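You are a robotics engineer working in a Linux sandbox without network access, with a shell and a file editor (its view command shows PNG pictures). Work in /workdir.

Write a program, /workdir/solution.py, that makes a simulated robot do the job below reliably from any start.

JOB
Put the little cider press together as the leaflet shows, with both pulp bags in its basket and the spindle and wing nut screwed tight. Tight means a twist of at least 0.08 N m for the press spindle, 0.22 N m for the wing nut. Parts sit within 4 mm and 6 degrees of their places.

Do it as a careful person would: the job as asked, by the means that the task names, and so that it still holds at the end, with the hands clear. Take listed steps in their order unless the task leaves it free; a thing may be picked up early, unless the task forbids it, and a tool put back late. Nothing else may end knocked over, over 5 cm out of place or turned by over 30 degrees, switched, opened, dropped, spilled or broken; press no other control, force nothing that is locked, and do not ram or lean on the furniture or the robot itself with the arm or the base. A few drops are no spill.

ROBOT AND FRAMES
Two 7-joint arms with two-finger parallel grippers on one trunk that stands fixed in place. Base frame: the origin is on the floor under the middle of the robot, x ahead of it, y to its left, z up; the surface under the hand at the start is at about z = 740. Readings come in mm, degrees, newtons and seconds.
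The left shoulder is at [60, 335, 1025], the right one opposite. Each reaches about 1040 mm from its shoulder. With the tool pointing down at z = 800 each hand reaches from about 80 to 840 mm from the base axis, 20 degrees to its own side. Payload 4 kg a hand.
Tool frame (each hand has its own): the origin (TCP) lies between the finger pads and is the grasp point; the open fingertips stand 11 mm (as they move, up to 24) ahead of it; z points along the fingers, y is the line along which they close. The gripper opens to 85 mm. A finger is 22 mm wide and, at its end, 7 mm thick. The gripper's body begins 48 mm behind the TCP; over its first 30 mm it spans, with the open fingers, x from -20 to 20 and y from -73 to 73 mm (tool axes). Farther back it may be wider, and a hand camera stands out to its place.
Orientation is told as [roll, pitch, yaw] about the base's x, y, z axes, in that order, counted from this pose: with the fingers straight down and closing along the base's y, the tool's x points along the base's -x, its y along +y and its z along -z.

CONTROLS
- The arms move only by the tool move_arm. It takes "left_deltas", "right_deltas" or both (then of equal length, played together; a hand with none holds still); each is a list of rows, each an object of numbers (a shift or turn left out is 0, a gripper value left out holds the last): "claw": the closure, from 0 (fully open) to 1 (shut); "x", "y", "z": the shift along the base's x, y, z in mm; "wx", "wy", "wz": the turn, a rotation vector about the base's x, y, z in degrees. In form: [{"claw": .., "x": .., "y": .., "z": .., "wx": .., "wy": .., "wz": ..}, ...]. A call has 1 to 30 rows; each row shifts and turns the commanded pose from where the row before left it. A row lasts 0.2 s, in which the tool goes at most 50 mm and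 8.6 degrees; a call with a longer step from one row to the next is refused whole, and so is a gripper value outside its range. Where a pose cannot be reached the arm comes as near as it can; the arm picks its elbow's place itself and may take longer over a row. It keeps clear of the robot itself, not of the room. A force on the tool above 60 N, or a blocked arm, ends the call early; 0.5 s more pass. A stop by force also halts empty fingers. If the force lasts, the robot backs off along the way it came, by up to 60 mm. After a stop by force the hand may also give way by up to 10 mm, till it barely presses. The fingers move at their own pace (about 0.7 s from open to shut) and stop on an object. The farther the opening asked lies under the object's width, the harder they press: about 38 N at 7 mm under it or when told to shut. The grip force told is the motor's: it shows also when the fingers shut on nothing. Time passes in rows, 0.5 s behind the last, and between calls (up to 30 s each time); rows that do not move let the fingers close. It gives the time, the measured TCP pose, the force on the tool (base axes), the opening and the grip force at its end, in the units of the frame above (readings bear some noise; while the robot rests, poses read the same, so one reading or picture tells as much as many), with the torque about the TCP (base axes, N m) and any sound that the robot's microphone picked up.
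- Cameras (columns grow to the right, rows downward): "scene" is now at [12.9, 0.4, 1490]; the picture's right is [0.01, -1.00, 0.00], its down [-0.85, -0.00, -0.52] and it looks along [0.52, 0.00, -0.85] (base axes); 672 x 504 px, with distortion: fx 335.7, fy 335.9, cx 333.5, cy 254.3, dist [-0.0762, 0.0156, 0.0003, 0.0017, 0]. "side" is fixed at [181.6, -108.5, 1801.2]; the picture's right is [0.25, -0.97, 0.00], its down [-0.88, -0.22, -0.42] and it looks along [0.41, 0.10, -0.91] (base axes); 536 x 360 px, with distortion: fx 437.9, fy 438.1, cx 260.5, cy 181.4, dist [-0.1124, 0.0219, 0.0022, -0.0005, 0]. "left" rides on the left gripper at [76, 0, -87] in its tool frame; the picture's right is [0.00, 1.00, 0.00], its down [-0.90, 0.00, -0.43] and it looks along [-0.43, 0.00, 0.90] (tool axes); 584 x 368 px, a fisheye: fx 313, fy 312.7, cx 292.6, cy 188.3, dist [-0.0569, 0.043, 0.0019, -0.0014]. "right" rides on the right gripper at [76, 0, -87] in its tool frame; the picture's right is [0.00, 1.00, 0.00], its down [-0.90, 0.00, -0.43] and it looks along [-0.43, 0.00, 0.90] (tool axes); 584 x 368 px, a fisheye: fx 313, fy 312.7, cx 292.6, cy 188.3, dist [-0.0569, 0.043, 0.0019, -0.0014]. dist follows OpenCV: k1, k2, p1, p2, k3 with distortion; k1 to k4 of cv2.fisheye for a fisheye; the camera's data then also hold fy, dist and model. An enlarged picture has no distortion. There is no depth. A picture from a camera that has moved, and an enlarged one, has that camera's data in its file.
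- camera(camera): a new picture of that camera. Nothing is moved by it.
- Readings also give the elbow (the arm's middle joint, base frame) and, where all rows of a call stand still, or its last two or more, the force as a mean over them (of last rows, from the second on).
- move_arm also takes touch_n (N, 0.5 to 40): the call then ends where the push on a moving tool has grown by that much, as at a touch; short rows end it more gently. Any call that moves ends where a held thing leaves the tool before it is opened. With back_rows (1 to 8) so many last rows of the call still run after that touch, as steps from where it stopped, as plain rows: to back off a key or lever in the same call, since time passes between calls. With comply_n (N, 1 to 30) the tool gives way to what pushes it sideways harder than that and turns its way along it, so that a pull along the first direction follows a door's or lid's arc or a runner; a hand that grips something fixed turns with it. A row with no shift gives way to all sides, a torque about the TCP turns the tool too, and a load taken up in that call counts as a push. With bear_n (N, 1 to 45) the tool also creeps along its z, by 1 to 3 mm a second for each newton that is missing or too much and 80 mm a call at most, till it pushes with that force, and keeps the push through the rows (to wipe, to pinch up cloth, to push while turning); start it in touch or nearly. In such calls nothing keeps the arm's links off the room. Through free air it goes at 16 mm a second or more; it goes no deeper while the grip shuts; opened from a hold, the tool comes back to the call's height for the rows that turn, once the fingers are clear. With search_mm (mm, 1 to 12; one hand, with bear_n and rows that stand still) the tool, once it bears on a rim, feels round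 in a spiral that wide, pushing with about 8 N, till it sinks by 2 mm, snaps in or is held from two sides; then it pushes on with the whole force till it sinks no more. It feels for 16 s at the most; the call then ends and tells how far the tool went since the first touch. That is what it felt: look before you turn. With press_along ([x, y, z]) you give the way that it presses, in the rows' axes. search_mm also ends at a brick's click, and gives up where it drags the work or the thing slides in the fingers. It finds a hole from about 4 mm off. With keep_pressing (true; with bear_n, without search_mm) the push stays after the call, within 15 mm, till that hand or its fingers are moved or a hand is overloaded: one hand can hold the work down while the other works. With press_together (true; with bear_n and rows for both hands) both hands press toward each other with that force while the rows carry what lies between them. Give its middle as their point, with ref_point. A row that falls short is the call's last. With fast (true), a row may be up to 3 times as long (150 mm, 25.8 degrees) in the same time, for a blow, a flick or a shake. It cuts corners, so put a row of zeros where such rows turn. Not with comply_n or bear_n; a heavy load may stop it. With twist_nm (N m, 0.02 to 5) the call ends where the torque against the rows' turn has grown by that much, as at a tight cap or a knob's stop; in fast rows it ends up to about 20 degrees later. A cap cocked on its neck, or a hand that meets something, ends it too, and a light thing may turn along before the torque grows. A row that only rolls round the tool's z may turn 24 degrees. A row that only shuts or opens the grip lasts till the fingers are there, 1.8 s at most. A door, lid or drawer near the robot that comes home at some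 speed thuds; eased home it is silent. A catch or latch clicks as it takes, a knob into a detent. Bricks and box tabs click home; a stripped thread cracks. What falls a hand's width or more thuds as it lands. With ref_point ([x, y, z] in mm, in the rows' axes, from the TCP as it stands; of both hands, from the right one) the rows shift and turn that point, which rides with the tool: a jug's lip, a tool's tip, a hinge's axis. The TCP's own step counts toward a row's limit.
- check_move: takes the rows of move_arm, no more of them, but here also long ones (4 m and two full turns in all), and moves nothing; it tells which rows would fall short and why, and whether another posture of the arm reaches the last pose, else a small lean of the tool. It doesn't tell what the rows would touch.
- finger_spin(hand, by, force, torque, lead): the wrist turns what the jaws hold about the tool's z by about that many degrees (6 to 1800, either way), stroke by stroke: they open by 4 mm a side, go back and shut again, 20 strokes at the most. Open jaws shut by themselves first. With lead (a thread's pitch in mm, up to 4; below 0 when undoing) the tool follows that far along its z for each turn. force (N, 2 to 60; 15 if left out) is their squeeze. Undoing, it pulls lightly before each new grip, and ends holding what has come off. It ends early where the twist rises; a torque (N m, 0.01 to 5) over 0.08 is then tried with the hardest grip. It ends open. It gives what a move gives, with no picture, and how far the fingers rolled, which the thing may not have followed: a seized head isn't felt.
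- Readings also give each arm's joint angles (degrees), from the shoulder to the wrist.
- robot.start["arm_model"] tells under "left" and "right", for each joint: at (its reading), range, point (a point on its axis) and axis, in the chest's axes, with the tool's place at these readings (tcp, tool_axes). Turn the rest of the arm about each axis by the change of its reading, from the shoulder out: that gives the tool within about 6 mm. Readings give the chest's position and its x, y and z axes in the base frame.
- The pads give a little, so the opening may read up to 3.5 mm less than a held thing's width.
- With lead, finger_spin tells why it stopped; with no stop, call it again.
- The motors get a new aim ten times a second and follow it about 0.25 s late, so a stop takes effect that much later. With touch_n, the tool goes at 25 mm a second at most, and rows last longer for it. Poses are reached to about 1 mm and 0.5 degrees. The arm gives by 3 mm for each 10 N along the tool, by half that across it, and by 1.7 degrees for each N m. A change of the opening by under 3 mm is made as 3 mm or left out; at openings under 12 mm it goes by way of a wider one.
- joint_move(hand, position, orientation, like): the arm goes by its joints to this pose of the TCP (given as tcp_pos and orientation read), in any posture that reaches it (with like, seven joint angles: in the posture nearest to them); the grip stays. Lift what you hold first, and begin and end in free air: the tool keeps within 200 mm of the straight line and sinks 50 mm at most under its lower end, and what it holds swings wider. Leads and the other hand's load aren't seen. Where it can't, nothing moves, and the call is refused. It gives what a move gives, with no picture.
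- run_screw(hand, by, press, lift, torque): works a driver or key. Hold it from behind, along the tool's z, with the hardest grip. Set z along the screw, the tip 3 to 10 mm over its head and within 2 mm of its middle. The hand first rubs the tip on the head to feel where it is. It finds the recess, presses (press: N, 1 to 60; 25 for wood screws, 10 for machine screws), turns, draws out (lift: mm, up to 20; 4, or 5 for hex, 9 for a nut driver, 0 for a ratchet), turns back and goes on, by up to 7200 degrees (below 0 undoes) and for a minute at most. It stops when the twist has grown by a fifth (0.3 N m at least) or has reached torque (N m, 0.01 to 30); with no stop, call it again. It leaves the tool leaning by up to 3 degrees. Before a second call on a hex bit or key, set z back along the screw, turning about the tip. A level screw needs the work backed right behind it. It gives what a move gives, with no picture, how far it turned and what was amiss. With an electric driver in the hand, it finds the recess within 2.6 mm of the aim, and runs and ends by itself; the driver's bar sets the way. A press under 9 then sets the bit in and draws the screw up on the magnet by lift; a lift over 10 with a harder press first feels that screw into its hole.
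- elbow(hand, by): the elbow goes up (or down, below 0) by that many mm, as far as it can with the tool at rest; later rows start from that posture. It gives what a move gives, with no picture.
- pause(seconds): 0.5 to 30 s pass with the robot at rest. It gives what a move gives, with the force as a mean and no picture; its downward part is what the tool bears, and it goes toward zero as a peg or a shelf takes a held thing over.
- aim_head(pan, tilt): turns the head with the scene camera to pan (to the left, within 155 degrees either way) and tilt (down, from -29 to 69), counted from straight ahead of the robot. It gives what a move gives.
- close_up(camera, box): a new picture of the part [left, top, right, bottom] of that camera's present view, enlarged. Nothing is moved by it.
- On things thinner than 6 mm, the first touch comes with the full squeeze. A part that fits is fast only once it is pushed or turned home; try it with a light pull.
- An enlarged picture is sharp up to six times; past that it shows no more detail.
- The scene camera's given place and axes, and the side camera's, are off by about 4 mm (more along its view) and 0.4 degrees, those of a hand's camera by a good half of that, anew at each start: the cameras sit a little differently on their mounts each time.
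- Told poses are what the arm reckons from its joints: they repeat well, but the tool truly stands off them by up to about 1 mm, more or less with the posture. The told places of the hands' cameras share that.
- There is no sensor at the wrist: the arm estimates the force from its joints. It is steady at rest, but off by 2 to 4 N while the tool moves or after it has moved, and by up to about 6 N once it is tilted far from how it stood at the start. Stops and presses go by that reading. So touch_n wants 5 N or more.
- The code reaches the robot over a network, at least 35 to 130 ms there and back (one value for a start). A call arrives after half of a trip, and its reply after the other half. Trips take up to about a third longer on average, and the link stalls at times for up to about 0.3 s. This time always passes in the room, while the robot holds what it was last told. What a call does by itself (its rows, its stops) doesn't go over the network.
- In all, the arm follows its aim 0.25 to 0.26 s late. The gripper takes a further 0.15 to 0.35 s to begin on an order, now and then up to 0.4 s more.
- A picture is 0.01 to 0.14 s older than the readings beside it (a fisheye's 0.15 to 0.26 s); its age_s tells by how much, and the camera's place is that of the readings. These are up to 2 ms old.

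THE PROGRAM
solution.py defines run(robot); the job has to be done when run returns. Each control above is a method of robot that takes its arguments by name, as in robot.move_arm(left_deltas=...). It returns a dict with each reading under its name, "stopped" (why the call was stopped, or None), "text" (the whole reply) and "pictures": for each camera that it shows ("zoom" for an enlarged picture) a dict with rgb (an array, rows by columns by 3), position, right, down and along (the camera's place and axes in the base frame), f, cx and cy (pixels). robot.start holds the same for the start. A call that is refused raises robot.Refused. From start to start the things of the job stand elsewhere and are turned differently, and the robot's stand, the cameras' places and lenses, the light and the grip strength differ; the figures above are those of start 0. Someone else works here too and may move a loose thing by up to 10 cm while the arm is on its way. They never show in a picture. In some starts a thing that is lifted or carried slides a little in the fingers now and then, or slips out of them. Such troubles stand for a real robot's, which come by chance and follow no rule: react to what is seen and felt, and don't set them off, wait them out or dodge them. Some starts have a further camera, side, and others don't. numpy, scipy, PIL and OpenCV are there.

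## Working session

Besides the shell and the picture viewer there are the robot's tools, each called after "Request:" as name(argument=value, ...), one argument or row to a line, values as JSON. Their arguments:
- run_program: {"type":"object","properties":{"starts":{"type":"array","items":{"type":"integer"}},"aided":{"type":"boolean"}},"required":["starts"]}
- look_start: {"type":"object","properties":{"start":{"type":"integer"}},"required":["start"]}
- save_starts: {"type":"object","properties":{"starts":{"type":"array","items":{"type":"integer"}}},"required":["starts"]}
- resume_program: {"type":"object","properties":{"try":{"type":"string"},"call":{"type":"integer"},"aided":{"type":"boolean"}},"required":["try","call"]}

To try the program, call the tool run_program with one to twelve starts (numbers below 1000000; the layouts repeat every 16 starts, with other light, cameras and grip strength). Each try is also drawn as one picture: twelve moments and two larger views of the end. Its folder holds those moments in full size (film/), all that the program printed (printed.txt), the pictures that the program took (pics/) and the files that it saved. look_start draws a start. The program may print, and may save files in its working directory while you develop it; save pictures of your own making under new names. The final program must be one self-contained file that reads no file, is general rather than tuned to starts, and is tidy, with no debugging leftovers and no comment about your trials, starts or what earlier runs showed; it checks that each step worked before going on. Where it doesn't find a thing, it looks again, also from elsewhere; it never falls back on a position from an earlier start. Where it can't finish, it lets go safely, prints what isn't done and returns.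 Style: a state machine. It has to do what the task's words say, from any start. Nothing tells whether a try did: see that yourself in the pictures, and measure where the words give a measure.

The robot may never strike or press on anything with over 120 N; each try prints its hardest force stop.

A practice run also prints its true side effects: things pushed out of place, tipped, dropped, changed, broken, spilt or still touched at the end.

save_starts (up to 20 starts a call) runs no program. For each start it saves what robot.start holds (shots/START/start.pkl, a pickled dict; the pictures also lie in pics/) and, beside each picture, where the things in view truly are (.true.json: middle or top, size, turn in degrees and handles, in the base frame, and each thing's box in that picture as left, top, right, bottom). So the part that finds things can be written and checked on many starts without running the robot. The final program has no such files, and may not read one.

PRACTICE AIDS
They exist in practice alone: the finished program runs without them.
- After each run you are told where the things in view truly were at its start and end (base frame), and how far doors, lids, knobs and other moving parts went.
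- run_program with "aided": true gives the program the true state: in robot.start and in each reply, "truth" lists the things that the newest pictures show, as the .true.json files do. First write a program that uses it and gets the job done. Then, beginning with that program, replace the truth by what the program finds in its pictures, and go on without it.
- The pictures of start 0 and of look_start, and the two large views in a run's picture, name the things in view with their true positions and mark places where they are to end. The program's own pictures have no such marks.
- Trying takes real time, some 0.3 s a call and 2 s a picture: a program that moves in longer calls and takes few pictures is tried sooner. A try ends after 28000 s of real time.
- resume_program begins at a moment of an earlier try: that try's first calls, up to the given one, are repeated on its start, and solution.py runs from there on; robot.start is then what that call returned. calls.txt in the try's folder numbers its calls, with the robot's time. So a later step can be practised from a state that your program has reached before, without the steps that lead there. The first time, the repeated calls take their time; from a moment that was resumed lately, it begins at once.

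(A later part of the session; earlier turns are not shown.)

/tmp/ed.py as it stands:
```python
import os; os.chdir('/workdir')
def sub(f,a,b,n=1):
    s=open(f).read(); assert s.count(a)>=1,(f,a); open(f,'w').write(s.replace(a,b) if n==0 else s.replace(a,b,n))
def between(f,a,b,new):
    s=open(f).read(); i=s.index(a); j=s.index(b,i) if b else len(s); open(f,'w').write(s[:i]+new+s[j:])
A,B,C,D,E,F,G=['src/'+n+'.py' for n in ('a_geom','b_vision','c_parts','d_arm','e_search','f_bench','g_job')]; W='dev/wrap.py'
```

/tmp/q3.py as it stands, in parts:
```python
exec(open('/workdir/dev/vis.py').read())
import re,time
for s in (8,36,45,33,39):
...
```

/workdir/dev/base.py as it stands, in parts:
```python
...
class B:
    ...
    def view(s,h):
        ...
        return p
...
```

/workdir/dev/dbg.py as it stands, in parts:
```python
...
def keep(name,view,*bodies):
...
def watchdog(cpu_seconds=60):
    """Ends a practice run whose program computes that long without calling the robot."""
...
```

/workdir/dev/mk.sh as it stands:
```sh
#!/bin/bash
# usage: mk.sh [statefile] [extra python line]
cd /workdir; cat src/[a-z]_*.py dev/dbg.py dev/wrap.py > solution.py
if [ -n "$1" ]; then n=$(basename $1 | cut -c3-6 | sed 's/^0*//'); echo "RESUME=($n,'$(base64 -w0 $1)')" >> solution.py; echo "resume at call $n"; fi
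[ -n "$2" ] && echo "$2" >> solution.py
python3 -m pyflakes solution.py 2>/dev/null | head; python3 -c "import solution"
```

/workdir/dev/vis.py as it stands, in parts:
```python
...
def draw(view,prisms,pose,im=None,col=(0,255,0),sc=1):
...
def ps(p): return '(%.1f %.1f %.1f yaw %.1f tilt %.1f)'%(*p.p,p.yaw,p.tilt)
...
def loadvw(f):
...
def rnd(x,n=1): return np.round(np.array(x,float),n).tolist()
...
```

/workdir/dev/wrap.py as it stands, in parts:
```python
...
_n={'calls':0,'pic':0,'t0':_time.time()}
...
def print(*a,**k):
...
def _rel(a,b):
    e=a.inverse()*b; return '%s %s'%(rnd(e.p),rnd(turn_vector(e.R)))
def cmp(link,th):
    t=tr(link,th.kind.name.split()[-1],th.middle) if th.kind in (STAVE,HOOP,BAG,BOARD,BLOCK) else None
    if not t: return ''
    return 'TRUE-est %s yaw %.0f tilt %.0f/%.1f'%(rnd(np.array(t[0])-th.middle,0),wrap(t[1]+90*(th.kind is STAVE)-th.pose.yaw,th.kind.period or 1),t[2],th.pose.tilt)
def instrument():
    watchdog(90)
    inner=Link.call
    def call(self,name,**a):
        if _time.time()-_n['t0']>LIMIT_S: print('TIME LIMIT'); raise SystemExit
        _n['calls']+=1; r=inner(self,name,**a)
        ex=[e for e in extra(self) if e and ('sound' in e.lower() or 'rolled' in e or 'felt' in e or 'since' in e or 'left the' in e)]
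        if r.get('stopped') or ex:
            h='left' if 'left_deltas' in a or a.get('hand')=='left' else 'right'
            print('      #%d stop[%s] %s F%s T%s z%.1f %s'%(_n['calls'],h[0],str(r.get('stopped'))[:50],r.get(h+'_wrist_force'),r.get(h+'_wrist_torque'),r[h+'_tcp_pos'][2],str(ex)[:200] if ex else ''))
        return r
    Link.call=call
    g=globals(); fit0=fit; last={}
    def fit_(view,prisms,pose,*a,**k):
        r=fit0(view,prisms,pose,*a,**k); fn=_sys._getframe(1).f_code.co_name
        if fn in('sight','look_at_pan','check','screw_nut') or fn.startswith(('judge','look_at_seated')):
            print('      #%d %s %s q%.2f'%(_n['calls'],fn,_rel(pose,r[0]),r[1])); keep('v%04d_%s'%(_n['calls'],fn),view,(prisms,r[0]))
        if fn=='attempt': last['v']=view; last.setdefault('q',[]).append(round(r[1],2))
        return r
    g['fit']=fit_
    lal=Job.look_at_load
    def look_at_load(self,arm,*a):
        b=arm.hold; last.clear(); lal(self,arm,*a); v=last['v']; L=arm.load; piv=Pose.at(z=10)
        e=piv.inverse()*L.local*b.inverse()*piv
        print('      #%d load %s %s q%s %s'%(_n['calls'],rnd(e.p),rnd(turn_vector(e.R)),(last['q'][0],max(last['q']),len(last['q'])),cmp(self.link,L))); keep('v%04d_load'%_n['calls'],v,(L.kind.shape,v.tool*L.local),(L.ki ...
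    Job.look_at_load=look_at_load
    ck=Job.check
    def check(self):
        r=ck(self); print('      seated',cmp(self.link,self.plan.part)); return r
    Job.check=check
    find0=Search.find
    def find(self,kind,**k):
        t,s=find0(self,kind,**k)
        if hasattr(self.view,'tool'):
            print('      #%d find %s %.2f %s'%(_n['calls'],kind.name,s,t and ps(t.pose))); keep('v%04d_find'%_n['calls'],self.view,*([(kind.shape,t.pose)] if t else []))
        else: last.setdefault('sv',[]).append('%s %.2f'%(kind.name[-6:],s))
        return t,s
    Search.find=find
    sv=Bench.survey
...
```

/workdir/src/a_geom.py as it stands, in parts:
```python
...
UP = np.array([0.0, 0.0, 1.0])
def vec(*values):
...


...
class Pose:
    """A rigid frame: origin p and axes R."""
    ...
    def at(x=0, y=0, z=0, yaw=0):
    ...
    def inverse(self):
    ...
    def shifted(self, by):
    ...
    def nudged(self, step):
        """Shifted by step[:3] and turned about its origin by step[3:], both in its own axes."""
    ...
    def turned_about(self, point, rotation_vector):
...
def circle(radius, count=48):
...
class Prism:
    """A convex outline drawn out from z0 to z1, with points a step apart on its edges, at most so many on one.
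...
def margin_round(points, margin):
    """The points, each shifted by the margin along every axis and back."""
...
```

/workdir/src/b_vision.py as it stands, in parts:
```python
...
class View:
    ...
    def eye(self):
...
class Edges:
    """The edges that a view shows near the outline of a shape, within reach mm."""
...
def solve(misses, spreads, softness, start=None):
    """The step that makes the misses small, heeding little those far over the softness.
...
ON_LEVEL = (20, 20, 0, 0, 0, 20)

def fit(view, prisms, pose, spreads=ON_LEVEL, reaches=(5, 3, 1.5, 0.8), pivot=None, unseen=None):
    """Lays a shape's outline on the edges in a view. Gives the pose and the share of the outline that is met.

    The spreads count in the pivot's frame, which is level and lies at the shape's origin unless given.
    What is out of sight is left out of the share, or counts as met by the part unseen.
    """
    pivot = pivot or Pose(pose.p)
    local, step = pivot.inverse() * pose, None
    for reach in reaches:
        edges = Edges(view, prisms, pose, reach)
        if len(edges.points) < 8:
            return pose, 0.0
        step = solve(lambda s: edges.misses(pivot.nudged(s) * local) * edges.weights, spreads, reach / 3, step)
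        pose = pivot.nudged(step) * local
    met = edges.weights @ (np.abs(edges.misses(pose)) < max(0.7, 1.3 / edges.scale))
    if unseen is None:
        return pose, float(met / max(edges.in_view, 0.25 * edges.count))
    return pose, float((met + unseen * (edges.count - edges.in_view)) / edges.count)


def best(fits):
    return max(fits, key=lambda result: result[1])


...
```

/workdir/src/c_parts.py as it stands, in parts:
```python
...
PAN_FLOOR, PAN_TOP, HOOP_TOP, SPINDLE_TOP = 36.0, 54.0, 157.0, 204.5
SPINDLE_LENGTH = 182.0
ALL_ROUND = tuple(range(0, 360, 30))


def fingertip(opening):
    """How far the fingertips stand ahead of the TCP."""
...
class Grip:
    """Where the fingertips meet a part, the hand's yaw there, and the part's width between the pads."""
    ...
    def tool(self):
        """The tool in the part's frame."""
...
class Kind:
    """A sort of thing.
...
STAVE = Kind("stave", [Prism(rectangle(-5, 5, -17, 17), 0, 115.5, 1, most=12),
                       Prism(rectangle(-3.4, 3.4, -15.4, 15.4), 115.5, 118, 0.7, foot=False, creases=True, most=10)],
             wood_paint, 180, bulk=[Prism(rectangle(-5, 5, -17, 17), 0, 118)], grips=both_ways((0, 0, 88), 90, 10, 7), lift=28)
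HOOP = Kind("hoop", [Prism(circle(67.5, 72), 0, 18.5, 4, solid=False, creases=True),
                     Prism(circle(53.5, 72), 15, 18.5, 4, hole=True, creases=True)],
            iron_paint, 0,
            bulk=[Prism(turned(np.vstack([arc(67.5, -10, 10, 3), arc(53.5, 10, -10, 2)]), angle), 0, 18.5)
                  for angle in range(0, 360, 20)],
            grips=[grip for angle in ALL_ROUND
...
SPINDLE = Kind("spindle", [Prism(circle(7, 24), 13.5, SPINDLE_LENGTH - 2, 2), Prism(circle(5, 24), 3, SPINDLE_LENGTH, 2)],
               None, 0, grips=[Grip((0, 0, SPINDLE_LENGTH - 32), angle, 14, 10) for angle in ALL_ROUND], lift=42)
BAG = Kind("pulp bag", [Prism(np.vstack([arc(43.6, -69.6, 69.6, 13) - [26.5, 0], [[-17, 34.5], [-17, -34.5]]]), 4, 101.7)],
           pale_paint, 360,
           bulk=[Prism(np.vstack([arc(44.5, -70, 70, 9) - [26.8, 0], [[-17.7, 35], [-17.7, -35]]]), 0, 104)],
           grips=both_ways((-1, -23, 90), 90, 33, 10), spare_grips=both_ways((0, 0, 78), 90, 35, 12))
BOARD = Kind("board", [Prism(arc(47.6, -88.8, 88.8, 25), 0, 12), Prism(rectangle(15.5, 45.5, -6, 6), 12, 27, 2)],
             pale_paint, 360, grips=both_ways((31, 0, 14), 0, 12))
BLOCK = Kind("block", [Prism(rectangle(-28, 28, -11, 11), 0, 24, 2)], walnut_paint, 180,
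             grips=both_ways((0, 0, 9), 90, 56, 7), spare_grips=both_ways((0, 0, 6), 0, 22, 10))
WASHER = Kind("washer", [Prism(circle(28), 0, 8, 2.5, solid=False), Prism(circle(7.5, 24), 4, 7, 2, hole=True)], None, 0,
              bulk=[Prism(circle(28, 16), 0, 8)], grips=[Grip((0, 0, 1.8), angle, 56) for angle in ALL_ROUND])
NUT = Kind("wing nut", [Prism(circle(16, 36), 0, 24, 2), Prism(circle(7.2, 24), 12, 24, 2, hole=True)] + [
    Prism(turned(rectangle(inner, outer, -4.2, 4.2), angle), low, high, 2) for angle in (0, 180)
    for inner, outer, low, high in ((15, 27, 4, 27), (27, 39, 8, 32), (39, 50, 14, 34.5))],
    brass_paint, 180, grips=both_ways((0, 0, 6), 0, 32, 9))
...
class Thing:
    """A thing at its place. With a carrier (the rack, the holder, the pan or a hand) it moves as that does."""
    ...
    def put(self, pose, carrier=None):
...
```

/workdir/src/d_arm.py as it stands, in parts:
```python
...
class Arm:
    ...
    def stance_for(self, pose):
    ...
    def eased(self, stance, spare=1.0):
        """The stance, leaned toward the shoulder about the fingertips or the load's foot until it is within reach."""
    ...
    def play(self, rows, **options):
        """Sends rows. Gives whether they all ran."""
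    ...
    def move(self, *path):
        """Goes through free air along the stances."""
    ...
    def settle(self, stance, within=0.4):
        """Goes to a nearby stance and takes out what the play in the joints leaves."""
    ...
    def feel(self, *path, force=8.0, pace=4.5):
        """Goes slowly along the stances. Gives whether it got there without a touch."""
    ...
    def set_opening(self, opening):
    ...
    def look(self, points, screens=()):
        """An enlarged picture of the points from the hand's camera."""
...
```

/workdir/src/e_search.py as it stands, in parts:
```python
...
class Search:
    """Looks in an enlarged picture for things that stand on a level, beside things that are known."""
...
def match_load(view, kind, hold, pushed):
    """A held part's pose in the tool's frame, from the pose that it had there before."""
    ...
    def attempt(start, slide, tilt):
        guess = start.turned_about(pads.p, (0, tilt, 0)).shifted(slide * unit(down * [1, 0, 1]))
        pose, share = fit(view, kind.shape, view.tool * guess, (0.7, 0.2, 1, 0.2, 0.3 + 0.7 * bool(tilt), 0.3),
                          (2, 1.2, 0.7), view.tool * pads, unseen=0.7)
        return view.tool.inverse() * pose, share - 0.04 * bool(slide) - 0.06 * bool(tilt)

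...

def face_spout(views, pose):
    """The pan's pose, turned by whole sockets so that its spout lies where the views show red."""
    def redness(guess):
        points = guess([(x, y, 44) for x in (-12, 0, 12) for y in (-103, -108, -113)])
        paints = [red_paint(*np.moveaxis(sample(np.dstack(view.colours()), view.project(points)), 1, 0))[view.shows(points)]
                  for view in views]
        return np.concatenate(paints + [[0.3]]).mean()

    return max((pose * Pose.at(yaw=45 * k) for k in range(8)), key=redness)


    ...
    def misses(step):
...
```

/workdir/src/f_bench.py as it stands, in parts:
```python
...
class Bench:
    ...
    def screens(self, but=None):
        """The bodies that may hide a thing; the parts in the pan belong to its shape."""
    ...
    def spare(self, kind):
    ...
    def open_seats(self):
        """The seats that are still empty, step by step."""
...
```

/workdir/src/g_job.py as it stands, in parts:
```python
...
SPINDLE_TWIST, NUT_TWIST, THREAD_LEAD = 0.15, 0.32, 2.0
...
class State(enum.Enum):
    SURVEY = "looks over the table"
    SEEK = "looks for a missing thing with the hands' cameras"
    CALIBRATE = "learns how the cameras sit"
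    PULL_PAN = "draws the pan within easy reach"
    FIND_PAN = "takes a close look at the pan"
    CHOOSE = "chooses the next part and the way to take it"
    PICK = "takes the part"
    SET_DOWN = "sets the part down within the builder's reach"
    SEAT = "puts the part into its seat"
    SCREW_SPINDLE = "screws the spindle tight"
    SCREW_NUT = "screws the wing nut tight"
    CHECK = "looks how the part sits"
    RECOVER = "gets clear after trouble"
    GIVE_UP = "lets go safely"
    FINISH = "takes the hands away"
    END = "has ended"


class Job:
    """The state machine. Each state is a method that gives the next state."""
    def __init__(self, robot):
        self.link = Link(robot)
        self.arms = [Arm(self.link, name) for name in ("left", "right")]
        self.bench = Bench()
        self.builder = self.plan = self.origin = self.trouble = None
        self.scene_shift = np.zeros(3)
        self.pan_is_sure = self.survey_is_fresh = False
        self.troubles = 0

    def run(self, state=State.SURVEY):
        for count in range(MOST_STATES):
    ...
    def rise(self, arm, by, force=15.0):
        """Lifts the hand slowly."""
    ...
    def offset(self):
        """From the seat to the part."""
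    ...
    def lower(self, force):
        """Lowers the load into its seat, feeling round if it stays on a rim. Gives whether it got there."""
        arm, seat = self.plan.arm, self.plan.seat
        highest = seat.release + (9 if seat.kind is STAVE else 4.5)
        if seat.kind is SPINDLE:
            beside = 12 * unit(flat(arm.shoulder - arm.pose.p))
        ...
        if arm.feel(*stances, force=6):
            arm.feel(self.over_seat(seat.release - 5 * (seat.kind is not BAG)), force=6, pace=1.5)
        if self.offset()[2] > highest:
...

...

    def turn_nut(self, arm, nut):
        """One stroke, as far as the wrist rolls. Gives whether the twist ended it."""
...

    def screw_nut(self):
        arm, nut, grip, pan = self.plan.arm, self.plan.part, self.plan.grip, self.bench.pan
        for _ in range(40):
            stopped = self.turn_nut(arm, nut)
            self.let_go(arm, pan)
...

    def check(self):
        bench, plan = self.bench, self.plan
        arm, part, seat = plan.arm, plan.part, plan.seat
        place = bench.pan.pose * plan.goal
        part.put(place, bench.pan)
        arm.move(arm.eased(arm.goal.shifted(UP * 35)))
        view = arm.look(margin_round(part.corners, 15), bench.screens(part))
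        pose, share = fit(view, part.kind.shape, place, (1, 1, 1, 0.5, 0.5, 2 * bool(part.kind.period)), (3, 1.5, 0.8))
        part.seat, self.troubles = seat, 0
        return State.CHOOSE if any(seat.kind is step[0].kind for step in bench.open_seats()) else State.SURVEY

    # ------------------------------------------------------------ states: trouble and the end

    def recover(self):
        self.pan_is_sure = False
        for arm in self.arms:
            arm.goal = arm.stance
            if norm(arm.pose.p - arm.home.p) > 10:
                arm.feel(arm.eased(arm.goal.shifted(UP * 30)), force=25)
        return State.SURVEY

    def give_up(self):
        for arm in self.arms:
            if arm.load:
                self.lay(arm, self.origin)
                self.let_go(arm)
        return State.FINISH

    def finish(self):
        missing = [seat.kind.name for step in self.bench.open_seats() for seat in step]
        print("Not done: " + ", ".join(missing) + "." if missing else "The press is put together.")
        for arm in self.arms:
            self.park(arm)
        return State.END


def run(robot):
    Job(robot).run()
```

```bash
cd /workdir; cp -r src /tmp/src_bak3; python3 - <<'E'
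exec(open('/tmp/ed.py').read())
between(B,'def fit(','def best(','''def fit(view, prisms, pose, spreads=ON_LEVEL, reaches=(5, 3, 1.5, 0.8), pivot=None, unseen=None, swell=0.0):
    """Lays a shape's outline on the edges in a view. Gives the pose and the share of the outline that is met.

    The spreads count in the pivot's frame, which is level and lies at the shape's origin unless given; swell is the
    spread of the outline itself. What is out of sight is left out of the share, or counts as met by the part unseen.
    """
    pivot = pivot or Pose(pose.p)
    local, step = pivot.inverse() * pose, None
    for reach in reaches:
        edges = Edges(view, prisms, pose, reach)
        if len(edges.points) < 8:
            return pose, 0.0
        step = solve(lambda s: (edges.misses(pivot.nudged(s[:6]) * local) + s[6]) * edges.weights,
                     (*spreads, swell), reach / 3, step)
        pose = pivot.nudged(step[:6]) * local
    met = edges.weights @ (np.abs(edges.misses(pose) + step[6]) < max(0.7, 1.3 / edges.scale))
    if unseen is None:
        return pose, float(met / max(edges.in_view, 0.25 * edges.count))
    return pose, float((met + unseen * (edges.count - edges.in_view)) / edges.count)


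''')
sub(E,'view.tool * pads, unseen=0.7)','view.tool * pads, unseen=0.7, swell=SW)')
E
cat > /tmp/q5.py <<'E'
exec(open('/workdir/dev/vis.py').read())
import re,time
KINDS={k.name:k for k in (STAVE,HOOP,SPINDLE,BAG,BOARD,BLOCK,WASHER,NUT)}
L=open('/workdir/runs/028_start8/log.txt').read()
for m in re.finditer(r'PICK (.*?) (left|right)|#(\d+) load (.*)',L):
    if m[1]: kind=KINDS[m[1]]; continue
    v,b=loadvw(f'/workdir/runs/028_start8/v%04d_load.vw'%int(m[3])); est,base=b[0][1],b[1][1]
    t=re.search(r'TRUE-est (\[.*?\])',m[4]); true=est(kind.middle)+np.array(eval(t[1])) if t else base(kind.middle)
    out=[]
    for SW in (0,0.2,0.5):
        p=v.tool*match_load(v,kind,v.tool.inverse()*base,False); out.append(str(rnd(v.tool.R.T@(true-p(kind.middle)))))
    print(m[3],kind.name,bool(t),'base',rnd(v.tool.R.T@(true-base(kind.middle))),*out)
for f in sorted(glob.glob('/workdir/runs/028_start8/v*screw_nut.vw')): print(ps(loadvw(f)[1][0][1]))
E
timeout 500 python3 /tmp/q5.py; sed -i 's/^import re,time/import re,time; SW=0.4/' /tmp/q3.py; timeout 300 python3 /tmp/q3.py
```

```text
279 hoop True base [-2.3, 0.6, -1.6] [-2.0, 0.5, -0.9] [-2.1, 0.6, -0.7] [-2.1, 0.6, -0.7]
315 spindle False base [0.0, 0.0, 0.0] [-1.5, -0.2, 1.2] [-0.6, -0.2, 0.0] [-0.6, -0.2, -0.0]
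357 pulp bag True base [-0.5, 1.1, -1.9] [-0.8, 1.2, -2.0] [0.5, 1.2, -3.4] [0.9, 1.2, -3.8]
383 pulp bag True base [-2.7, 1.1, -0.7] [-2.2, 0.1, -2.8] [-0.9, 0.4, -2.0] [-1.1, 0.3, -2.0]
401 pulp bag True base [-2.1, 1.8, -1.2] [-1.7, 1.5, -2.0] [-2.0, 1.4, -1.5] [-2.1, 1.4, -1.2]
436 board True base [-1.0, 0.5, -0.1] [-1.9, 0.5, 1.0] [-1.2, 0.5, -1.1] [-1.7, 0.5, -0.3]
466 board True base [-2.0, 1.5, -1.7] [-1.3, 0.4, -1.0] [-1.5, 0.4, -0.8] [-1.5, 0.4, -0.8]
489 board True base [-0.4, 1.2, -1.3] [-0.7, 1.2, -1.0] [-0.8, 1.2, -0.9] [-0.8, 1.2, -0.9]
526 block True base [-1.4, 0.8, -0.8] [-0.0, -0.0, -3.0] [-0.6, -0.1, -2.2] [-0.7, -0.1, -2.0]
546 block True base [-0.1, 1.4, -0.6] [2.4, 1.4, -5.0] [-0.1, 1.4, -1.5] [-0.5, 1.4, -1.0]
574 block True base [-1.4, 0.6, -1.5] [1.4, 0.4, -5.0] [-0.7, 0.5, -2.2] [-1.3, 0.5, -1.5]
593 block True base [0.3, 0.4, -0.6] [2.2, 0.4, -4.0] [0.1, 0.3, -1.2] [-0.3, 0.3, -0.6]
631 washer False base [0.0, 0.0, 0.0] [-1.4, -0.9, 2.5] [-1.0, -0.9, 1.9] [-0.7, -0.9, 1.5]
651 washer False base [0.0, 0.0, 0.0] [-2.7, -0.1, 2.4] [-2.6, -0.1, 2.2] [-2.3, -0.0, 1.7]
686 wing nut False base [0.0, 0.0, 0.0] [0.9, -1.1, -0.5] [0.4, -1.1, 0.3] [0.4, -1.1, 0.3]
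705 wing nut False base [0.0, 0.0, 0.0] [0.4, 0.0, -1.2] [-0.3, -0.0, -0.1] [-0.3, -0.0, -0.1]
(589.2 104.0 935.0 yaw -136.3 tilt 0.2)
(589.2 104.0 933.9 yaw -140.2 tilt 0.2)
(589.1 104.3 933.1 yaw -136.2 tilt 0.2)
(589.4 104.3 932.4 yaw -140.4 tilt 0.1)
(589.1 104.0 931.0 yaw -136.3 tilt 0.4)
(589.1 104.0 929.8 yaw -140.2 tilt 0.1)
(589.3 104.2 929.1 yaw -135.9 tilt 0.1)
(589.1 104.2 928.5 yaw -139.6 tilt 0.2)
(589.3 104.1 927.4 yaw -143.5 tilt 0.1)
8 0.2s 57 slide 1 err [-1, 0, 2] tilt 0/0 | 84 slide 1 err [-1, 1, 2] tilt 0/0 | 110 slide 1 err [-1, -1, 2] tilt 0/0 | 136 slide -0 err [-1, 0, 1] tilt 0/0 | 163 slide 0 err [0, -0, 2] tilt 0/0 | 186 slide 1 err [-2, -0, 2] tilt 1/0 | 213 slide 0 err [-0, 0, 2] tilt 0/0 | 239 slide 0 err [-1, -1, 1] tilt 0/0
36 0.2s 57 slide 1 err [1, -1, 2] tilt 0/0 | 81 slide 1 err [0, -1, 2] tilt 0/0 | 106 slide 0 err [-0, 0, 1] tilt 0/0 | 133 slide 1 err [-1, 0, 1] tilt 0/0 | 156 slide 0 err [1, 1, 0] tilt 0/0 | 182 slide 0 err [1, 0, 0] tilt 0/0 | 208 slide 2 err [0, -1, 2] tilt 0/0 | 234 slide 0 err [1, -1, 1] tilt 0/0
45 0.2s 56 slide 5 err [0, 0, 1] tilt 0/0 | 68 slide -1 err [0, 1, 1] tilt 5/5 | 96 slide 0 err [-0, -0, 1] tilt 0/0 | 124 slide -0 err [0, 1, 1] tilt 0/0 | 151 slide 0 err [1, 1, 1] tilt 0/0 | 180 slide 19 err [0, 1, 1] tilt 0/0 | 192 slide -1 err [-1, 0, 2] tilt 0/1 | 219 slide -0 err [-0, 1, 1] tilt 0/0 | 245 slide 1 err [-0, 1, 1] tilt 0/0 | 271 slide 0 err [0, 1, 1] tilt 0/0
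33 0.2s 55 slide 0 err [0, 1, 1] tilt 0/0 | 81 slide 1 err [-0, 1, 1] tilt 0/0 | 110 slide 1 err [-0, 1, 2] tilt 0/0 | 137 slide 12 err [0, 0, 0] tilt 1/1 | 149 slide -2 err [-1, 1, -0] tilt 4/5 | 178 slide -0 err [1, 0, 0] tilt 0/0 | 205 slide 1 err [-1, 1, 2] tilt 0/0 | 232 slide 21 err [-0, -1, -1] tilt 1/0 | 257 slide -0 err [0, 0, -0] tilt 0/0
39 0.2s 69 slide 1 err [1, -0, 3] tilt 0/0 | 94 slide 1 err [0, -1, 3] tilt 0/0 | 122 slide 0 err [-0, 0, 1] tilt 0/0 | 150 slide 0 err [1, -1, 1] tilt 0/0 | 177 slide 0 err [1, 0, 1] tilt 0/0 | 189 slide 0 err [2, -0, 1] tilt 3/3 | 201 slide -0 err [1, 1, 1] tilt 3/3 | 230 slide -0 err [1, 1, 2] tilt 3/3 | 242 slide -1 err [2, 0, 0] tilt 3/3 | 254 slide -0 err [2, 0, 1] tilt 4/4 | 283 slide -0 err [2, 1, 2] tilt 4/4 | 295 slide -0 err [2, 0, 2] tilt 3/3 | 307 slide -0 err [2, -0, 2] tilt 4/4 | 333 slide 0 err [1, 0, 1] tilt 0/0 | 361 slide 1 err [1, -0, 2] tilt 0/0 | 388 slide -0 err [1, 0, 1] tilt 0/0
```

```bash
cd /workdir; sed -i 's/swell=SW)/swell=0.5)/' src/e_search.py; cat > /tmp/q6.py <<'E'
exec(open('/workdir/dev/vis.py').read())
ims=[]
for f in ('0618_find','0641_find','0631_load','0651_load','0663_check'):
    v,b=loadvw(f'/workdir/runs/028_start8/v{f}.vw'); p=b[0][1]
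    if 'load' in f: p=b[1][1]
    if 'check' in f: p=Pose.at(*p.p[:2],915.6)
    res=[]
    for R,h in itertools.product((27.5,28,28.5,29),(6,7,8,9)):
        sh=[Prism(circle(R), 0, h, 2.5, solid=False,creases=True)]
        q,s=fit(v,sh,p,(2,2,0,0,0,0),(2,1,0.7)); e=Edges(v,sh,q,0.7); res.append((round(float((e.weights*np.exp(-(e.misses(q)/0.25)**2)).sum()/e.in_view),2),R,h,rnd(q.p-p.p)))
    print(f,sorted(res)[::-1][:4])
    ims.append(cv2.resize(draw(v,WASHER.shape,p),(600,int(600*v.size[1]/v.size[0]))))
H=max(i.shape[0] for i in ims); ims=[np.pad(i,((0,H-i.shape[0]),(0,0),(0,0))) for i in ims]; cv2.imwrite('/tmp/m.png',np.hstack([ims[1],ims[3],ims[4]]))
E
python3 /tmp/q6.py
```

```text
0618_find [(0.8, 28.5, 8, [0.7, 0.3, 0.0]), (0.71, 29, 6, [-0.3, -0.2, 0.0]), (0.7, 28.5, 9, [1.0, 0.4, 0.0]), (0.46, 28, 9, [1.4, 0.6, 0.0])]
0641_find [(0.72, 28.5, 8, [0.5, -0.3, 0.0]), (0.59, 28.5, 7, [0.1, -0.1, 0.0]), (0.51, 28.5, 9, [0.8, -0.5, 0.0]), (0.46, 29, 6, [-0.4, 0.2, 0.0])]
0631_load [(0.69, 28.5, 9, [0.4, -1.0, 0.0]), (0.67, 29, 7, [-0.9, -1.8, 0.0]), (0.46, 29, 8, [-0.1, -1.3, 0.0]), (0.43, 28.5, 8, [-0.1, -1.3, 0.0])]
0651_load [(0.59, 28.5, 9, [1.2, -0.3, 0.0]), (0.58, 28.5, 8, [0.5, -0.1, 0.0]), (0.53, 29, 7, [-0.3, 0.1, 0.0]), (0.51, 29, 6, [-0.9, 0.3, 0.0])]
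0663_check [(0.78, 28.5, 7, [-1.6, 0.5, 0.0]), (0.75, 28.5, 8, [-1.3, 0.4, 0.0]), (0.52, 28, 9, [-0.6, 0.2, 0.0]), (0.49, 29, 6, [-2.3, 0.7, 0.0])]
```

View /tmp/m.png

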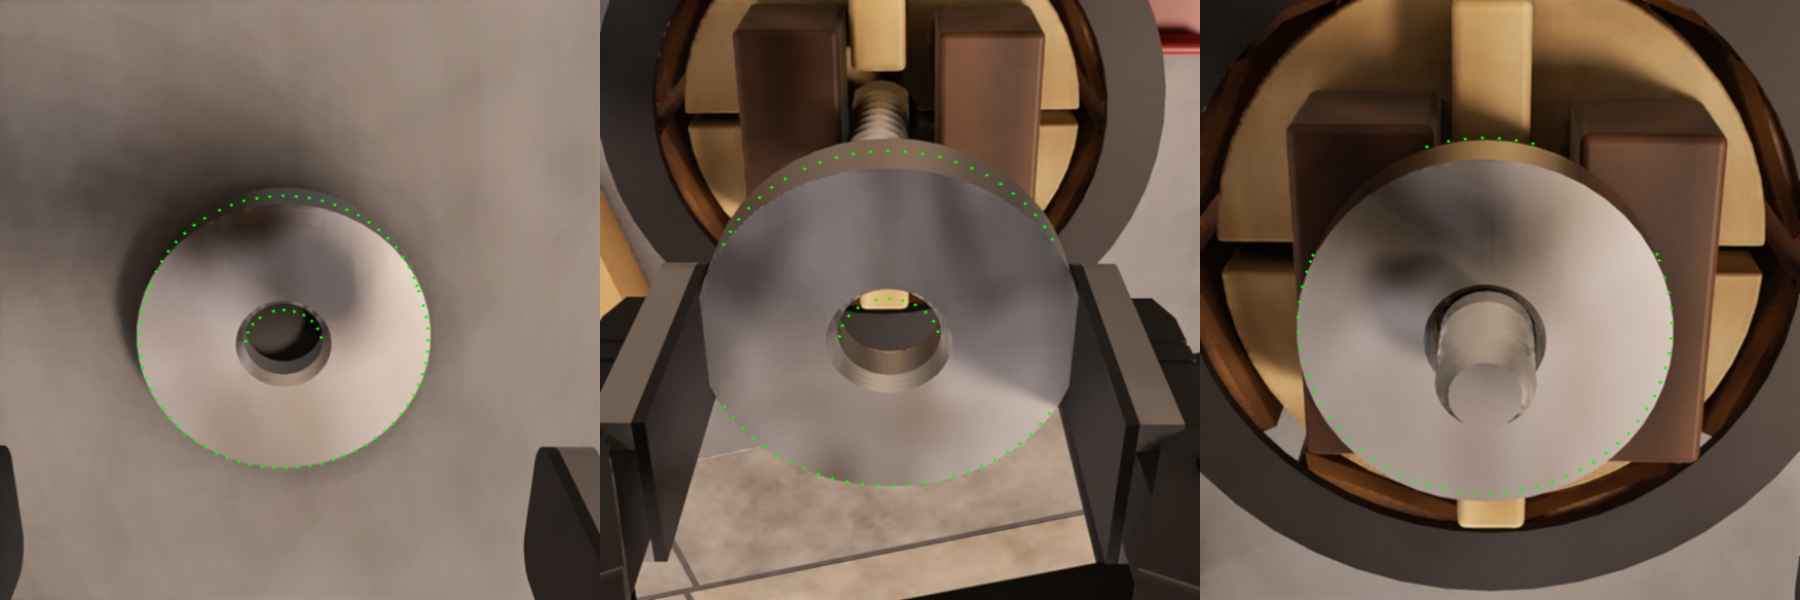

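```bash
cd /workdir; python3 - <<'E'
exec(open('/tmp/ed.py').read())
between(C,'WASHER = Kind(','NUT = Kind(','''WASHER = Kind("washer", [Prism(circle(28.5), 0, 8, 2.5, solid=False, creases=True),
                         Prism(circle(9.3, 24), 7, 8, 2, hole=True, creases=True)],
              None, 0, bulk=[Prism(circle(28.5, 16), 0, 8)], grips=[Grip((0, 0, 1.8), angle, 57) for angle in ALL_ROUND])
''')
sub(C,'SPINDLE_LENGTH = 182.0\n','SPINDLE_LENGTH = 182.0\nBAG_FLAT, BAG_HEIGHT = -17.5, 104.0\n')
sub(E,'def face_spout(','''def match_seated(view, kind, place, axis):
    """A part's pose in or near its place, where it may have slid round the press's axis."""
    spreads = (1, 1, 1, 0.5, 0.5, 2 * bool(kind.period))
    starts = [place.turned_about(axis, UP * angle) for angle in (0, -4, 4, -8, 8, -12, 12, -17, 17, -22, 22)]
    fits = []
    for start in starts if kind in (BAG, BOARD, BLOCK) else starts[:1]:
        fits.append(fit(view, kind.shape, start, spreads, (3, 1.5, 0.8), swell=0.4))
        if fits[-1][1] > 0.9:
            break
    return best(fits)


def face_spout(''')
sub(G,'''    CHECK = "looks how the part sits"
''','''    CHECK = "looks how the part sits"
    SQUARE_BAG = "pushes the bag straight"
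''')
sub(G,'self.troubles = 0\n\n    def run','self.troubles = self.nudges = 0\n\n    def run')
sub(G,'seat.release - 5 * (seat.kind is not BAG)','seat.release - 7 * (seat.kind is not BAG)')
between(G,'    def turn_nut(','    def screw_nut(','''    def turn_nut(self, arm):
        """One stroke, as far as the wrist rolls, and slow near the washer. Gives whether the twist ended it."""
        roll = arm.roll(arm.stance)
        angle = min(roll - 60 if arm.side > 0 else 286 - roll, 232)
        pace = 8.0 if self.offset()[2] > 3 else 3.0
        return not arm.play([{"wz": -pace}] * max(int(angle / pace), 1), bear_n=7, twist_nm=NUT_TWIST)

''')
sub(G,'self.turn_nut(arm, nut)','self.turn_nut(arm)')
between(G,'    def check(self):','    # ------------------------------------------------------------ states: trouble','''    def check(self):
        bench, plan = self.bench, self.plan
        arm, part, seat = plan.arm, plan.part, plan.seat
        place = bench.pan.pose * plan.goal
        part.put(place, bench.pan)
        arm.move(arm.eased(arm.goal.shifted(UP * 35)))
        view = arm.look(margin_round(part.corners, 15), bench.screens(part))
        pose, share = match_seated(view, part.kind, place, bench.pan.pose.p)
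        error = place.inverse() * pose
        if part.kind is BAG:
            part.put(Pose.at(*pose.p[:2], place.p[2], pose.yaw), bench.pan)
            if abs(error.yaw) > 3.5 and self.nudges < 4:
                return State.SQUARE_BAG
        part.seat, self.troubles, self.nudges = seat, 0, 0
        return State.CHOOSE if any(seat.kind is step[0].kind for step in bench.open_seats()) else State.SURVEY

    def square_bag(self):
        """One finger of the open hand pushes back the end of the bag's flat side that stands out."""
        arm, bag, opening = self.plan.arm, self.plan.part, 76
        place = self.bench.pan.pose * self.plan.goal
        error = place.inverse() * bag.pose
        end = np.sign(error.yaw)
        start = max(error((BAG_FLAT, 35 * end, 0))[0] - 2.5, BAG_FLAT - 10) if self.bench.spare(BAG) == [bag] else \\
            error((BAG_FLAT, 35 * end, 0))[0] - 3

        def pad_at(x, height):
            tool = Pose((x + opening / 2, 31 * end, height + fingertip(opening)), self.plan.tool.R)
            return arm.eased(arm.stance_for(place * tool))

        arm.set_opening(opening)
        arm.move(pad_at(start, BAG_HEIGHT + 80))
        arm.feel(pad_at(start, BAG_HEIGHT + 10))
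        arm.settle(pad_at(start, BAG_HEIGHT + 10))
        arm.feel(pad_at(start, BAG_HEIGHT - 13), force=6, pace=3)
        push = place.R[:, 0] * (BAG_FLAT + 1.5 + self.nudges - start)
        arm.feel(arm.goal.shifted(push), force=8, pace=1.5)
        arm.feel(arm.goal.shifted(-4 * place.R[:, 0]), force=8, pace=1.5)
        self.rise(arm, 45)
        arm.set_opening(self.plan.grip.opening)
        arm.move(arm.eased(arm.stance_for(place.shifted(UP * 70) * self.plan.tool)))
        self.nudges += 1
        return State.CHECK

''')
sub(W,"if fn in('sight','look_at_pan','check','screw_nut') or fn.startswith(('judge','look_at_seated')):","if fn in('sight','look_at_pan','screw_nut'):")
between(W,"    ck=Job.check","    find0=Search.find",'''    ms=match_seated
    def ms_(view,kind,place,axis):
        p,q=ms(view,kind,place,axis); L=last['link']
        print('      #%d seated %s %s q%.2f %s'%(_n['calls'],kind.name,_rel(place,p),q,cmp(L,Thing(kind,place),True))); keep('v%04d_check'%_n['calls'],view,(kind.shape,p),(kind.shape,place)); return p,q
    g['match_seated']=ms_
''')
sub(W,"        _n['calls']+=1; r=inner(self,name,**a)","        _n['calls']+=1; r=inner(self,name,**a); last['link']=self\n        if a.get('twist_nm'): h='left' if 'left_deltas' in a else 'right'; print('      #%d twist T%s z%.1f'%(_n['calls'],r[h+'_wrist_torque'],r[h+'_tcp_pos'][2]))")
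sub(W,"    g=globals(); fit0=fit; last={}","    g=globals(); fit0=fit")
sub(W,"    watchdog(90)\n","    watchdog(90); last={}\n")
sub(W,"def cmp(link,th):","def cmp(link,th,own=False):")
sub(W,"rnd(np.array(t[0])-th.middle,0)","rnd((th.pose.R.T if own else np.eye(3))@(np.array(t[0])-th.middle),1 if own else 0)")
E
cat dev/t9.py; timeout 500 python3 dev/t9.py 2>&1 | cut -c1-250 | tail -14; timeout 200 python3 /tmp/q5.py | grep -v '^(' | grep washer | cut -c1-90
```

```text
import sys
exec(open(sys.argv[1] if len(sys.argv)>1 else '/workdir/dev/vis.py').read())
import time
f0=Search.find; log=[]
def find(self,kind,**k):
    t,s=f0(self,kind,**k); log.append('%s %.2f'%(kind.name[-4:],s)); return t,s
Search.find=find
for f in sorted(glob.glob('/workdir/runs/022_start*/mosaic.pkl')):
    s=int(f.split('start')[1].split('/')[0]); v=View(load(f)); t0=time.time(); B=Bench(); log.clear(); B.survey(v)
    T=truth(s); err=[]
    for n,p in T:
        c=[t for t in B.things if n in t.kind.name]
        if c:
            t=min(c,key=lambda t:norm(t.pose.p-p.p)); err.append(np.r_[(t.pose.p-p.p)[:2],wrap(t.pose.yaw-p.yaw,t.kind.period or 1)])
    err=np.array(err); err[:,:2]-=np.median(err[:,:2],0)
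    print(s,'%.0fs'%(time.time()-t0),rnd(abs(err).max(0)),' '.join(log))
16 5s [2.3, 8.1, 5.1] pan 1.67 rack 1.83  bag 1.82  bag 1.81 lder 1.77 hoop 1.57 oard 1.82 oard 1.78 lock 1.61 lock 1.57  nut 1.54 sher 1.34
17 5s [5.7, 3.9, 4.7] pan 1.51 rack 1.86  bag 1.84  bag 1.76 lder 1.56 hoop 1.83 oard 1.80 oard 1.70 lock 1.62 lock 1.38  nut 1.42 sher 1.33
18 5s [3.8, 5.3, 4.9] pan 1.62 rack 1.86  bag 1.88  bag 1.80 lder 1.75 hoop 1.57 oard 1.81 oard 1.75 lock 1.59 lock 1.55  nut 1.46 sher 1.28
19 5s [4.3, 2.6, 3.5] pan 1.55 rack 1.92  bag 1.80  bag 1.79 lder 1.65 hoop 1.86 oard 1.79 oard 1.74 lock 1.61 lock 1.59  nut 1.50 sher 1.35
21 5s [312.5, 512.5, 21.6] pan 1.62 rack 1.76  bag 1.85  bag 1.75 lder 1.63 hoop 1.63 oard 1.83 oard 0.65 lock 1.64 lock 1.43  nut 1.40 sher 0.81
22 6s [5.2, 3.6, 2.8] pan 1.48 rack 1.92  bag 1.82  bag 1.76 lder 1.59 hoop 1.77 oard 1.88 oard 1.68 lock 1.74 lock 1.61  nut 1.71 sher 1.31
23 5s [5.1, 4.1, 3.2] pan 1.67 rack 1.91  bag 1.79  bag 1.73 lder 1.66 hoop 1.64 oard 1.90 oard 1.86 lock 1.64 lock 1.56  nut 1.60 sher 1.26
25 5s [215.9, 24.8, 46.6] pan 1.60 rack 1.88  bag 1.87  bag 1.79 lder 1.71 hoop 1.79 oard 1.86 oard 1.76 lock 1.58 lock 1.29  nut 1.32 sher 1.31
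26 5s [8.1, 3.2, 6.6] pan 1.42 rack 1.91  bag 1.75  bag 1.59 lder 1.60 hoop 1.84 oard 1.84 oard 1.78 lock 1.83 lock 1.64  nut 1.48 sher 1.29
27 6s [5.8, 8.7, 5.3] pan 1.49 rack 1.88  bag 1.83  bag 1.76 lder 1.59 hoop 1.70 oard 1.86 oard 1.69 lock 1.71 lock 1.68  nut 1.46 sher 1.32
30 5s [10.0, 2.7, 5.5] pan 1.67 rack 1.92  bag 1.86  bag 1.82 lder 1.68 hoop 1.78 oard 1.78 oard 1.77 lock 1.63 lock 1.61  nut 1.31 sher 1.34
31 5s [3.1, 3.0, 4.0] pan 1.69 rack 1.86  bag 1.82  bag 1.75 lder 1.67 hoop 1.77 oard 1.89 oard 1.84 lock 1.70 lock 1.52  nut 1.22 sher 1.35
631 washer False base [0.0, 0.0, 0.0] [0.2, -1.1, 0.9] [0.2, -1.1, 0.9] [0.2, -1.1, 0.9]
651 washer False base [0.0, 0.0, 0.0] [-0.9, 0.0, 0.6] [-0.9, 0.0, 0.6] [-0.9, 0.0, 0.6]
```

```bash
cd /workdir; cat dev/fake.py; cat > /tmp/q7.py <<'E'
exec(open('/workdir/dev/vis.py').read())
for f,k in (('0369',BAG),('0413',BAG),('0448',BOARD),('0501',BOARD),('0558',BLOCK),('0605',BLOCK),('0663',WASHER),('0291',HOOP),('0333',SPINDLE)):
    v,b=loadvw(f'/workdir/runs/028_start8/v{f}_check.vw'); p=b[0][1]
    q,s=match_seated(v,k,p,vec(589,104,739)); e=p.inverse()*q; print(f,k.name,rnd(e.p),rnd(e.yaw),round(s,2))
E
python3 /tmp/q7.py
```

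```text
"""Kinematic stand-in: checks the planner on the 16 layouts."""
exec(open('/workdir/dev/vis.py').read())
import time
EXTRA={0:((666,169),(537,-332),(858,-354)),1:((618,327),(663,-168),(446,-276)),2:((715,219),(753,-228),(490,-100)),3:((621,275),(687,33),(457,-155)),5:((558,311),(632,-194),(330,-100)),6:((664,313),(745,-251),(605,-238)),7:((670,222),(600,-130),(561,-256)),9:((670,218),(588,-106),(446,-38)),10:((623,316),(539,1),(615,-259)),11:((725,364),(704,-140),(736,-5)),14:((716,203),(839,-357),(586,-330)),15:((674,315),(761,-85),(757,-233)),
 4:((570,300),(680,-200),(480,-220)),8:((667,266),(650,-380),(640,-60)),12:((610,350),(560,-300),(400,-200)),13:((660,230),(600,-350),(720,-80))}
class Fake:
    class Refused(Exception): pass
    def __init__(s,st):
        s.start=st; s.r=dict(st); s.t=0; s.calls=0
    def move_arm(s,left_deltas=None,right_deltas=None,**o):
        h='left' if left_deltas else 'right'; rows=left_deltas or right_deltas; r=s.r; s.calls+=1
        assert 1<=len(rows)<=30
        p=np.array(r[h+'_tcp_pos'],float); R=Rotation.from_euler('xyz',r[h+'_orientation'],degrees=True).as_matrix(); stop=None
        for row in rows:
            d=vec(*[row.get(k,0) for k in 'xyz']); w=vec(*[row.get(k,0) for k in ('wx','wy','wz')])
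            assert norm(d)<=50 and norm(w)<=8.6,row
            p=p+d; R=turn(w)@R; s.t+=max(.2,norm(d)/25*('touch_n' in o))
            if 'claw' in row:
                op=float(np.interp(row['claw'],[0,.25,.5,.7,.85,1],[85.2,64.3,42.4,25.2,12.4,0])); s.t+=.8
                r[h+'_opening']=op if op>1 or not J.plan else J.plan.grip.width
            if 'touch_n' in o and J.floor(h,p,R): stop='touch'; break
        if 'twist_nm' in o: stop='twist'; p[2]-=17
        s.t+=.6
        r[h+'_tcp_pos']=p; r[h+'_orientation']=Rotation.from_matrix(R).as_euler('xyz',degrees=True)
        A=J.arms[h=='right']; pose=Pose(p,R@TOOL_DOWN); w=A.wrist(pose); r[h+'_elbow']=(w+A.shoulder)/2+UP*200
        ja=list(r[h+'_joint angles']); ja[6]=180-A.roll(A.stance_for(pose)); r[h+'_joint angles']=ja
        return dict(r,stopped=stop)
    def finger_spin(s,**o): return dict(s.r,stopped='twist')
class J2(Job):
    def floor(s,h,p,R):
        A=s.arms[h=='right']; pose=Pose(p,R@TOOL_DOWN)
        if not A.load: return s.st in('calibrate','pull_pan') and pose(vec(0,0,24))[2]<776
        foot=(pose*A.load.local).p
        if s.st=='seat' and A.load.kind is not BAG:
            sp=s.bench.pan.pose(s.plan.goal.p); return norm(flat(foot-sp))<15 and foot[2]<sp[2]+s.plan.seat.release+3*(norm(flat(foot-sp))>6)
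        return s.st=='set_down' and foot[2]<740
    def survey(s):
        for a in s.arms: s.park(a)
        return s.onward()
    def pan_sightings(s,arm,vp):
        print('   views',arm.name,[bool(s.look_from_above(arm,s.bench.pan.pose(vec(0,0,54)),125,d,r)) for d,r in vp])
    def calibrate(s):
        s.pan_sightings(s.arms[0],[(260,(40,70)),(180,(110,130)),(250,(180,200)),(180,(250,230)),(230,(320,290))])
        s.touch_pan_floor(s.arms[0],s.bench.pan.pose.p,bearing(s.bench.pan.pose.p-s.arms[0].shoulder)+175); s.rise(s.arms[0],30)
        s.pan_sightings(s.arms[1],[(270,(30,60)),(200,(100,70)),(240,(190,150))]); s.builder=s.arms[0]; s.pan_is_sure=True; return State.PULL_PAN
    def sight(s,*a): pass
    def look_at_load(s,*a): pass
    def look_at_pan(s,*a): pass
class V:
    screens=[]
    def clutter(s,sp,r): return np.zeros(len(sp))
Arm.look=lambda s,*a: V()
match_pan=lambda v,sh,p,*a:(p,1.)
fit=lambda v,sh,p,*a,**k:(p,1.)
for n in map(int,sys.argv[1:]):
    T=truth(n); R=Fake(load(f'/workdir/shots/{n}/start.pkl')); J=J2(R); B=J.bench; B.overview=V()
    for k,p in T:
        if k!='stave': B.add(dict(pan=PAN,hoop=HOOP,bag=BAG,board=BOARD,block=BLOCK)[k],p)
    c=np.mean([p.p for k,p in T if k=='stave'],0); B.add(RACK,Pose.at(c[0],c[1],740))
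    for k,p in zip((HOLDER,NUT,WASHER),EXTRA[n]): B.add(k,Pose.at(*p,740,n*37*(k is NUT)))
    B.area=cv2.convexHull(np.vstack([t.corners[:,:2] for t in B.things]).astype(np.float32))[:,0]
    B.add(LEAFLET,Pose.at(c[0]+340,c[1]-250,740)*LEAFLET.rest)
    st=State.SURVEY; log=[]; t0=time.time(); print('layout',n)
    for i in range(200):
        if st is State.END: break
        J.st=st.name.lower()
        try: nx=getattr(J,J.st)()
        except Trouble as e: print('  TROUBLE',J.st,e,J.plan and J.plan.part.kind.name); break
        if st is State.CHOOSE and nx is State.PICK and J.plan.part.kind is not STAVE:
            P=J.plan; log.append('%s:%s%s c%.1f'%(P.part.kind.name[-5:],P.arm.name[0],'' if P.seat else '>(%.0f,%.0f) lean%.0f'%(*P.goal.p[:2],norm(P.pick.lean)),P.cost))
        st=nx
    print('  ',' | '.join(log)); print('   robot %.0fs calls %d cpu %.0fs'%(R.t,R.calls,time.time()-t0),flush=True)
0369 pulp bag [-0.1, -5.0, -0.0] -11.3 0.93
0413 pulp bag [0.0, 0.4, 0.8] -0.1 0.94
0448 board [0.3, 0.0, 0.9] -0.0 0.93
0501 board [-0.0, 0.0, 0.2] -0.0 1.0
0558 block [-0.0, -0.9, 0.1] 0.4 0.93
0605 block [-0.1, -0.2, 0.0] -5.1 0.87
0663 washer [-1.2, 0.7, -2.5] 0.0 0.98
0291 hoop [0.1, 0.1, 0.2] -0.0 0.96
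0333 spindle [0.0, 0.1, -0.3] -0.0 0.97
```

```bash
cd /workdir; python3 - <<'E'
exec(open('/tmp/ed.py').read())
between(E,'def match_seated(','def face_spout(','''def match_seated(view, kind, place, axis):
    """A part's pose in or near its place, where it may have slid round the press's axis."""
    spreads = (1, 1, 1, 0.5, 0.5, 2 * bool(kind.period))
    fits = []
    for angle in (0, -4, 4, -8, 8, -12, 12, -17, 17, -22, 22) if kind in (BAG, BOARD, BLOCK) else (0,):
        pose, share = fit(view, kind.shape, place.turned_about(axis, UP * angle), spreads, (3, 1.5, 0.8), swell=0.4)
        fits.append((pose, share - 0.05 * bool(angle)))
    return best(fits)


''')
E
python3 /tmp/q7.py; sed -i 's/^fit=lambda/match_seated=lambda v,k,p,a:(p*Pose.at(yaw=-8*(k is BAG and J.nudges==0)),1.)\nfit=lambda/' dev/fake.py; timeout 500 python3 dev/fake.py 8 2 | cut -c1-400; dev/mk.sh "" "LIMIT_S=5400; MAXTR=4"
```

```text
0369 pulp bag [0.3, -6.8, 0.7] -11.3 0.91
0413 pulp bag [0.0, 0.4, 0.8] -0.1 0.94
0448 board [0.3, 0.0, 0.9] -0.0 0.93
0501 board [-0.0, 0.0, 0.2] -0.0 1.0
0558 block [-0.0, -0.9, 0.1] 0.4 0.93
0605 block [0.1, 0.1, -0.3] -0.8 0.83
0663 washer [-1.2, 0.7, -2.5] 0.0 0.98
0291 hoop [0.1, 0.1, 0.2] -0.0 0.96
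0333 spindle [0.0, 0.1, -0.3] -0.0 0.97
layout 8
   views left [True, True, True, True, True]
   views right [True, True, True]
The press is put together.
   hoop:l c0.2 | indle:l c0.3 | p bag:l c1.8 | p bag:r>(440,-60) lean0 c2.1 | p bag:l c1.2 | board:l c0.8 | board:r>(464,-220) lean0 c1.4 | board:l c0.7 | block:r>(520,-160) lean0 c1.7 | block:l c1.3 | block:r>(420,-240) lean0 c1.1 | block:l c0.9 | asher:l c1.1 | g nut:r>(500,-180) lean0 c1.6 | g nut:l c1.0
   robot 900s calls 424 cpu 9s
layout 2
   views left [True, True, True, True, True]
   views right [True, True, True]
The press is put together.
   hoop:l c0.2 | indle:l c0.6 | p bag:r>(460,20) lean0 c1.1 | p bag:l c0.6 | p bag:r>(460,20) lean17 c1.4 | p bag:l c0.5 | board:r>(439,32) lean0 c2.1 | board:l c1.0 | board:r>(481,28) lean0 c2.4 | board:l c1.0 | block:r>(460,-200) lean0 c0.9 | block:l c0.7 | block:r>(460,-200) lean0 c0.6 | block:l c0.4 | asher:l c0.3 | g nut:r>(580,-100) lean0 c1.2 | g nut:l c1.0
   robot 997s calls 468 cpu 9s
```

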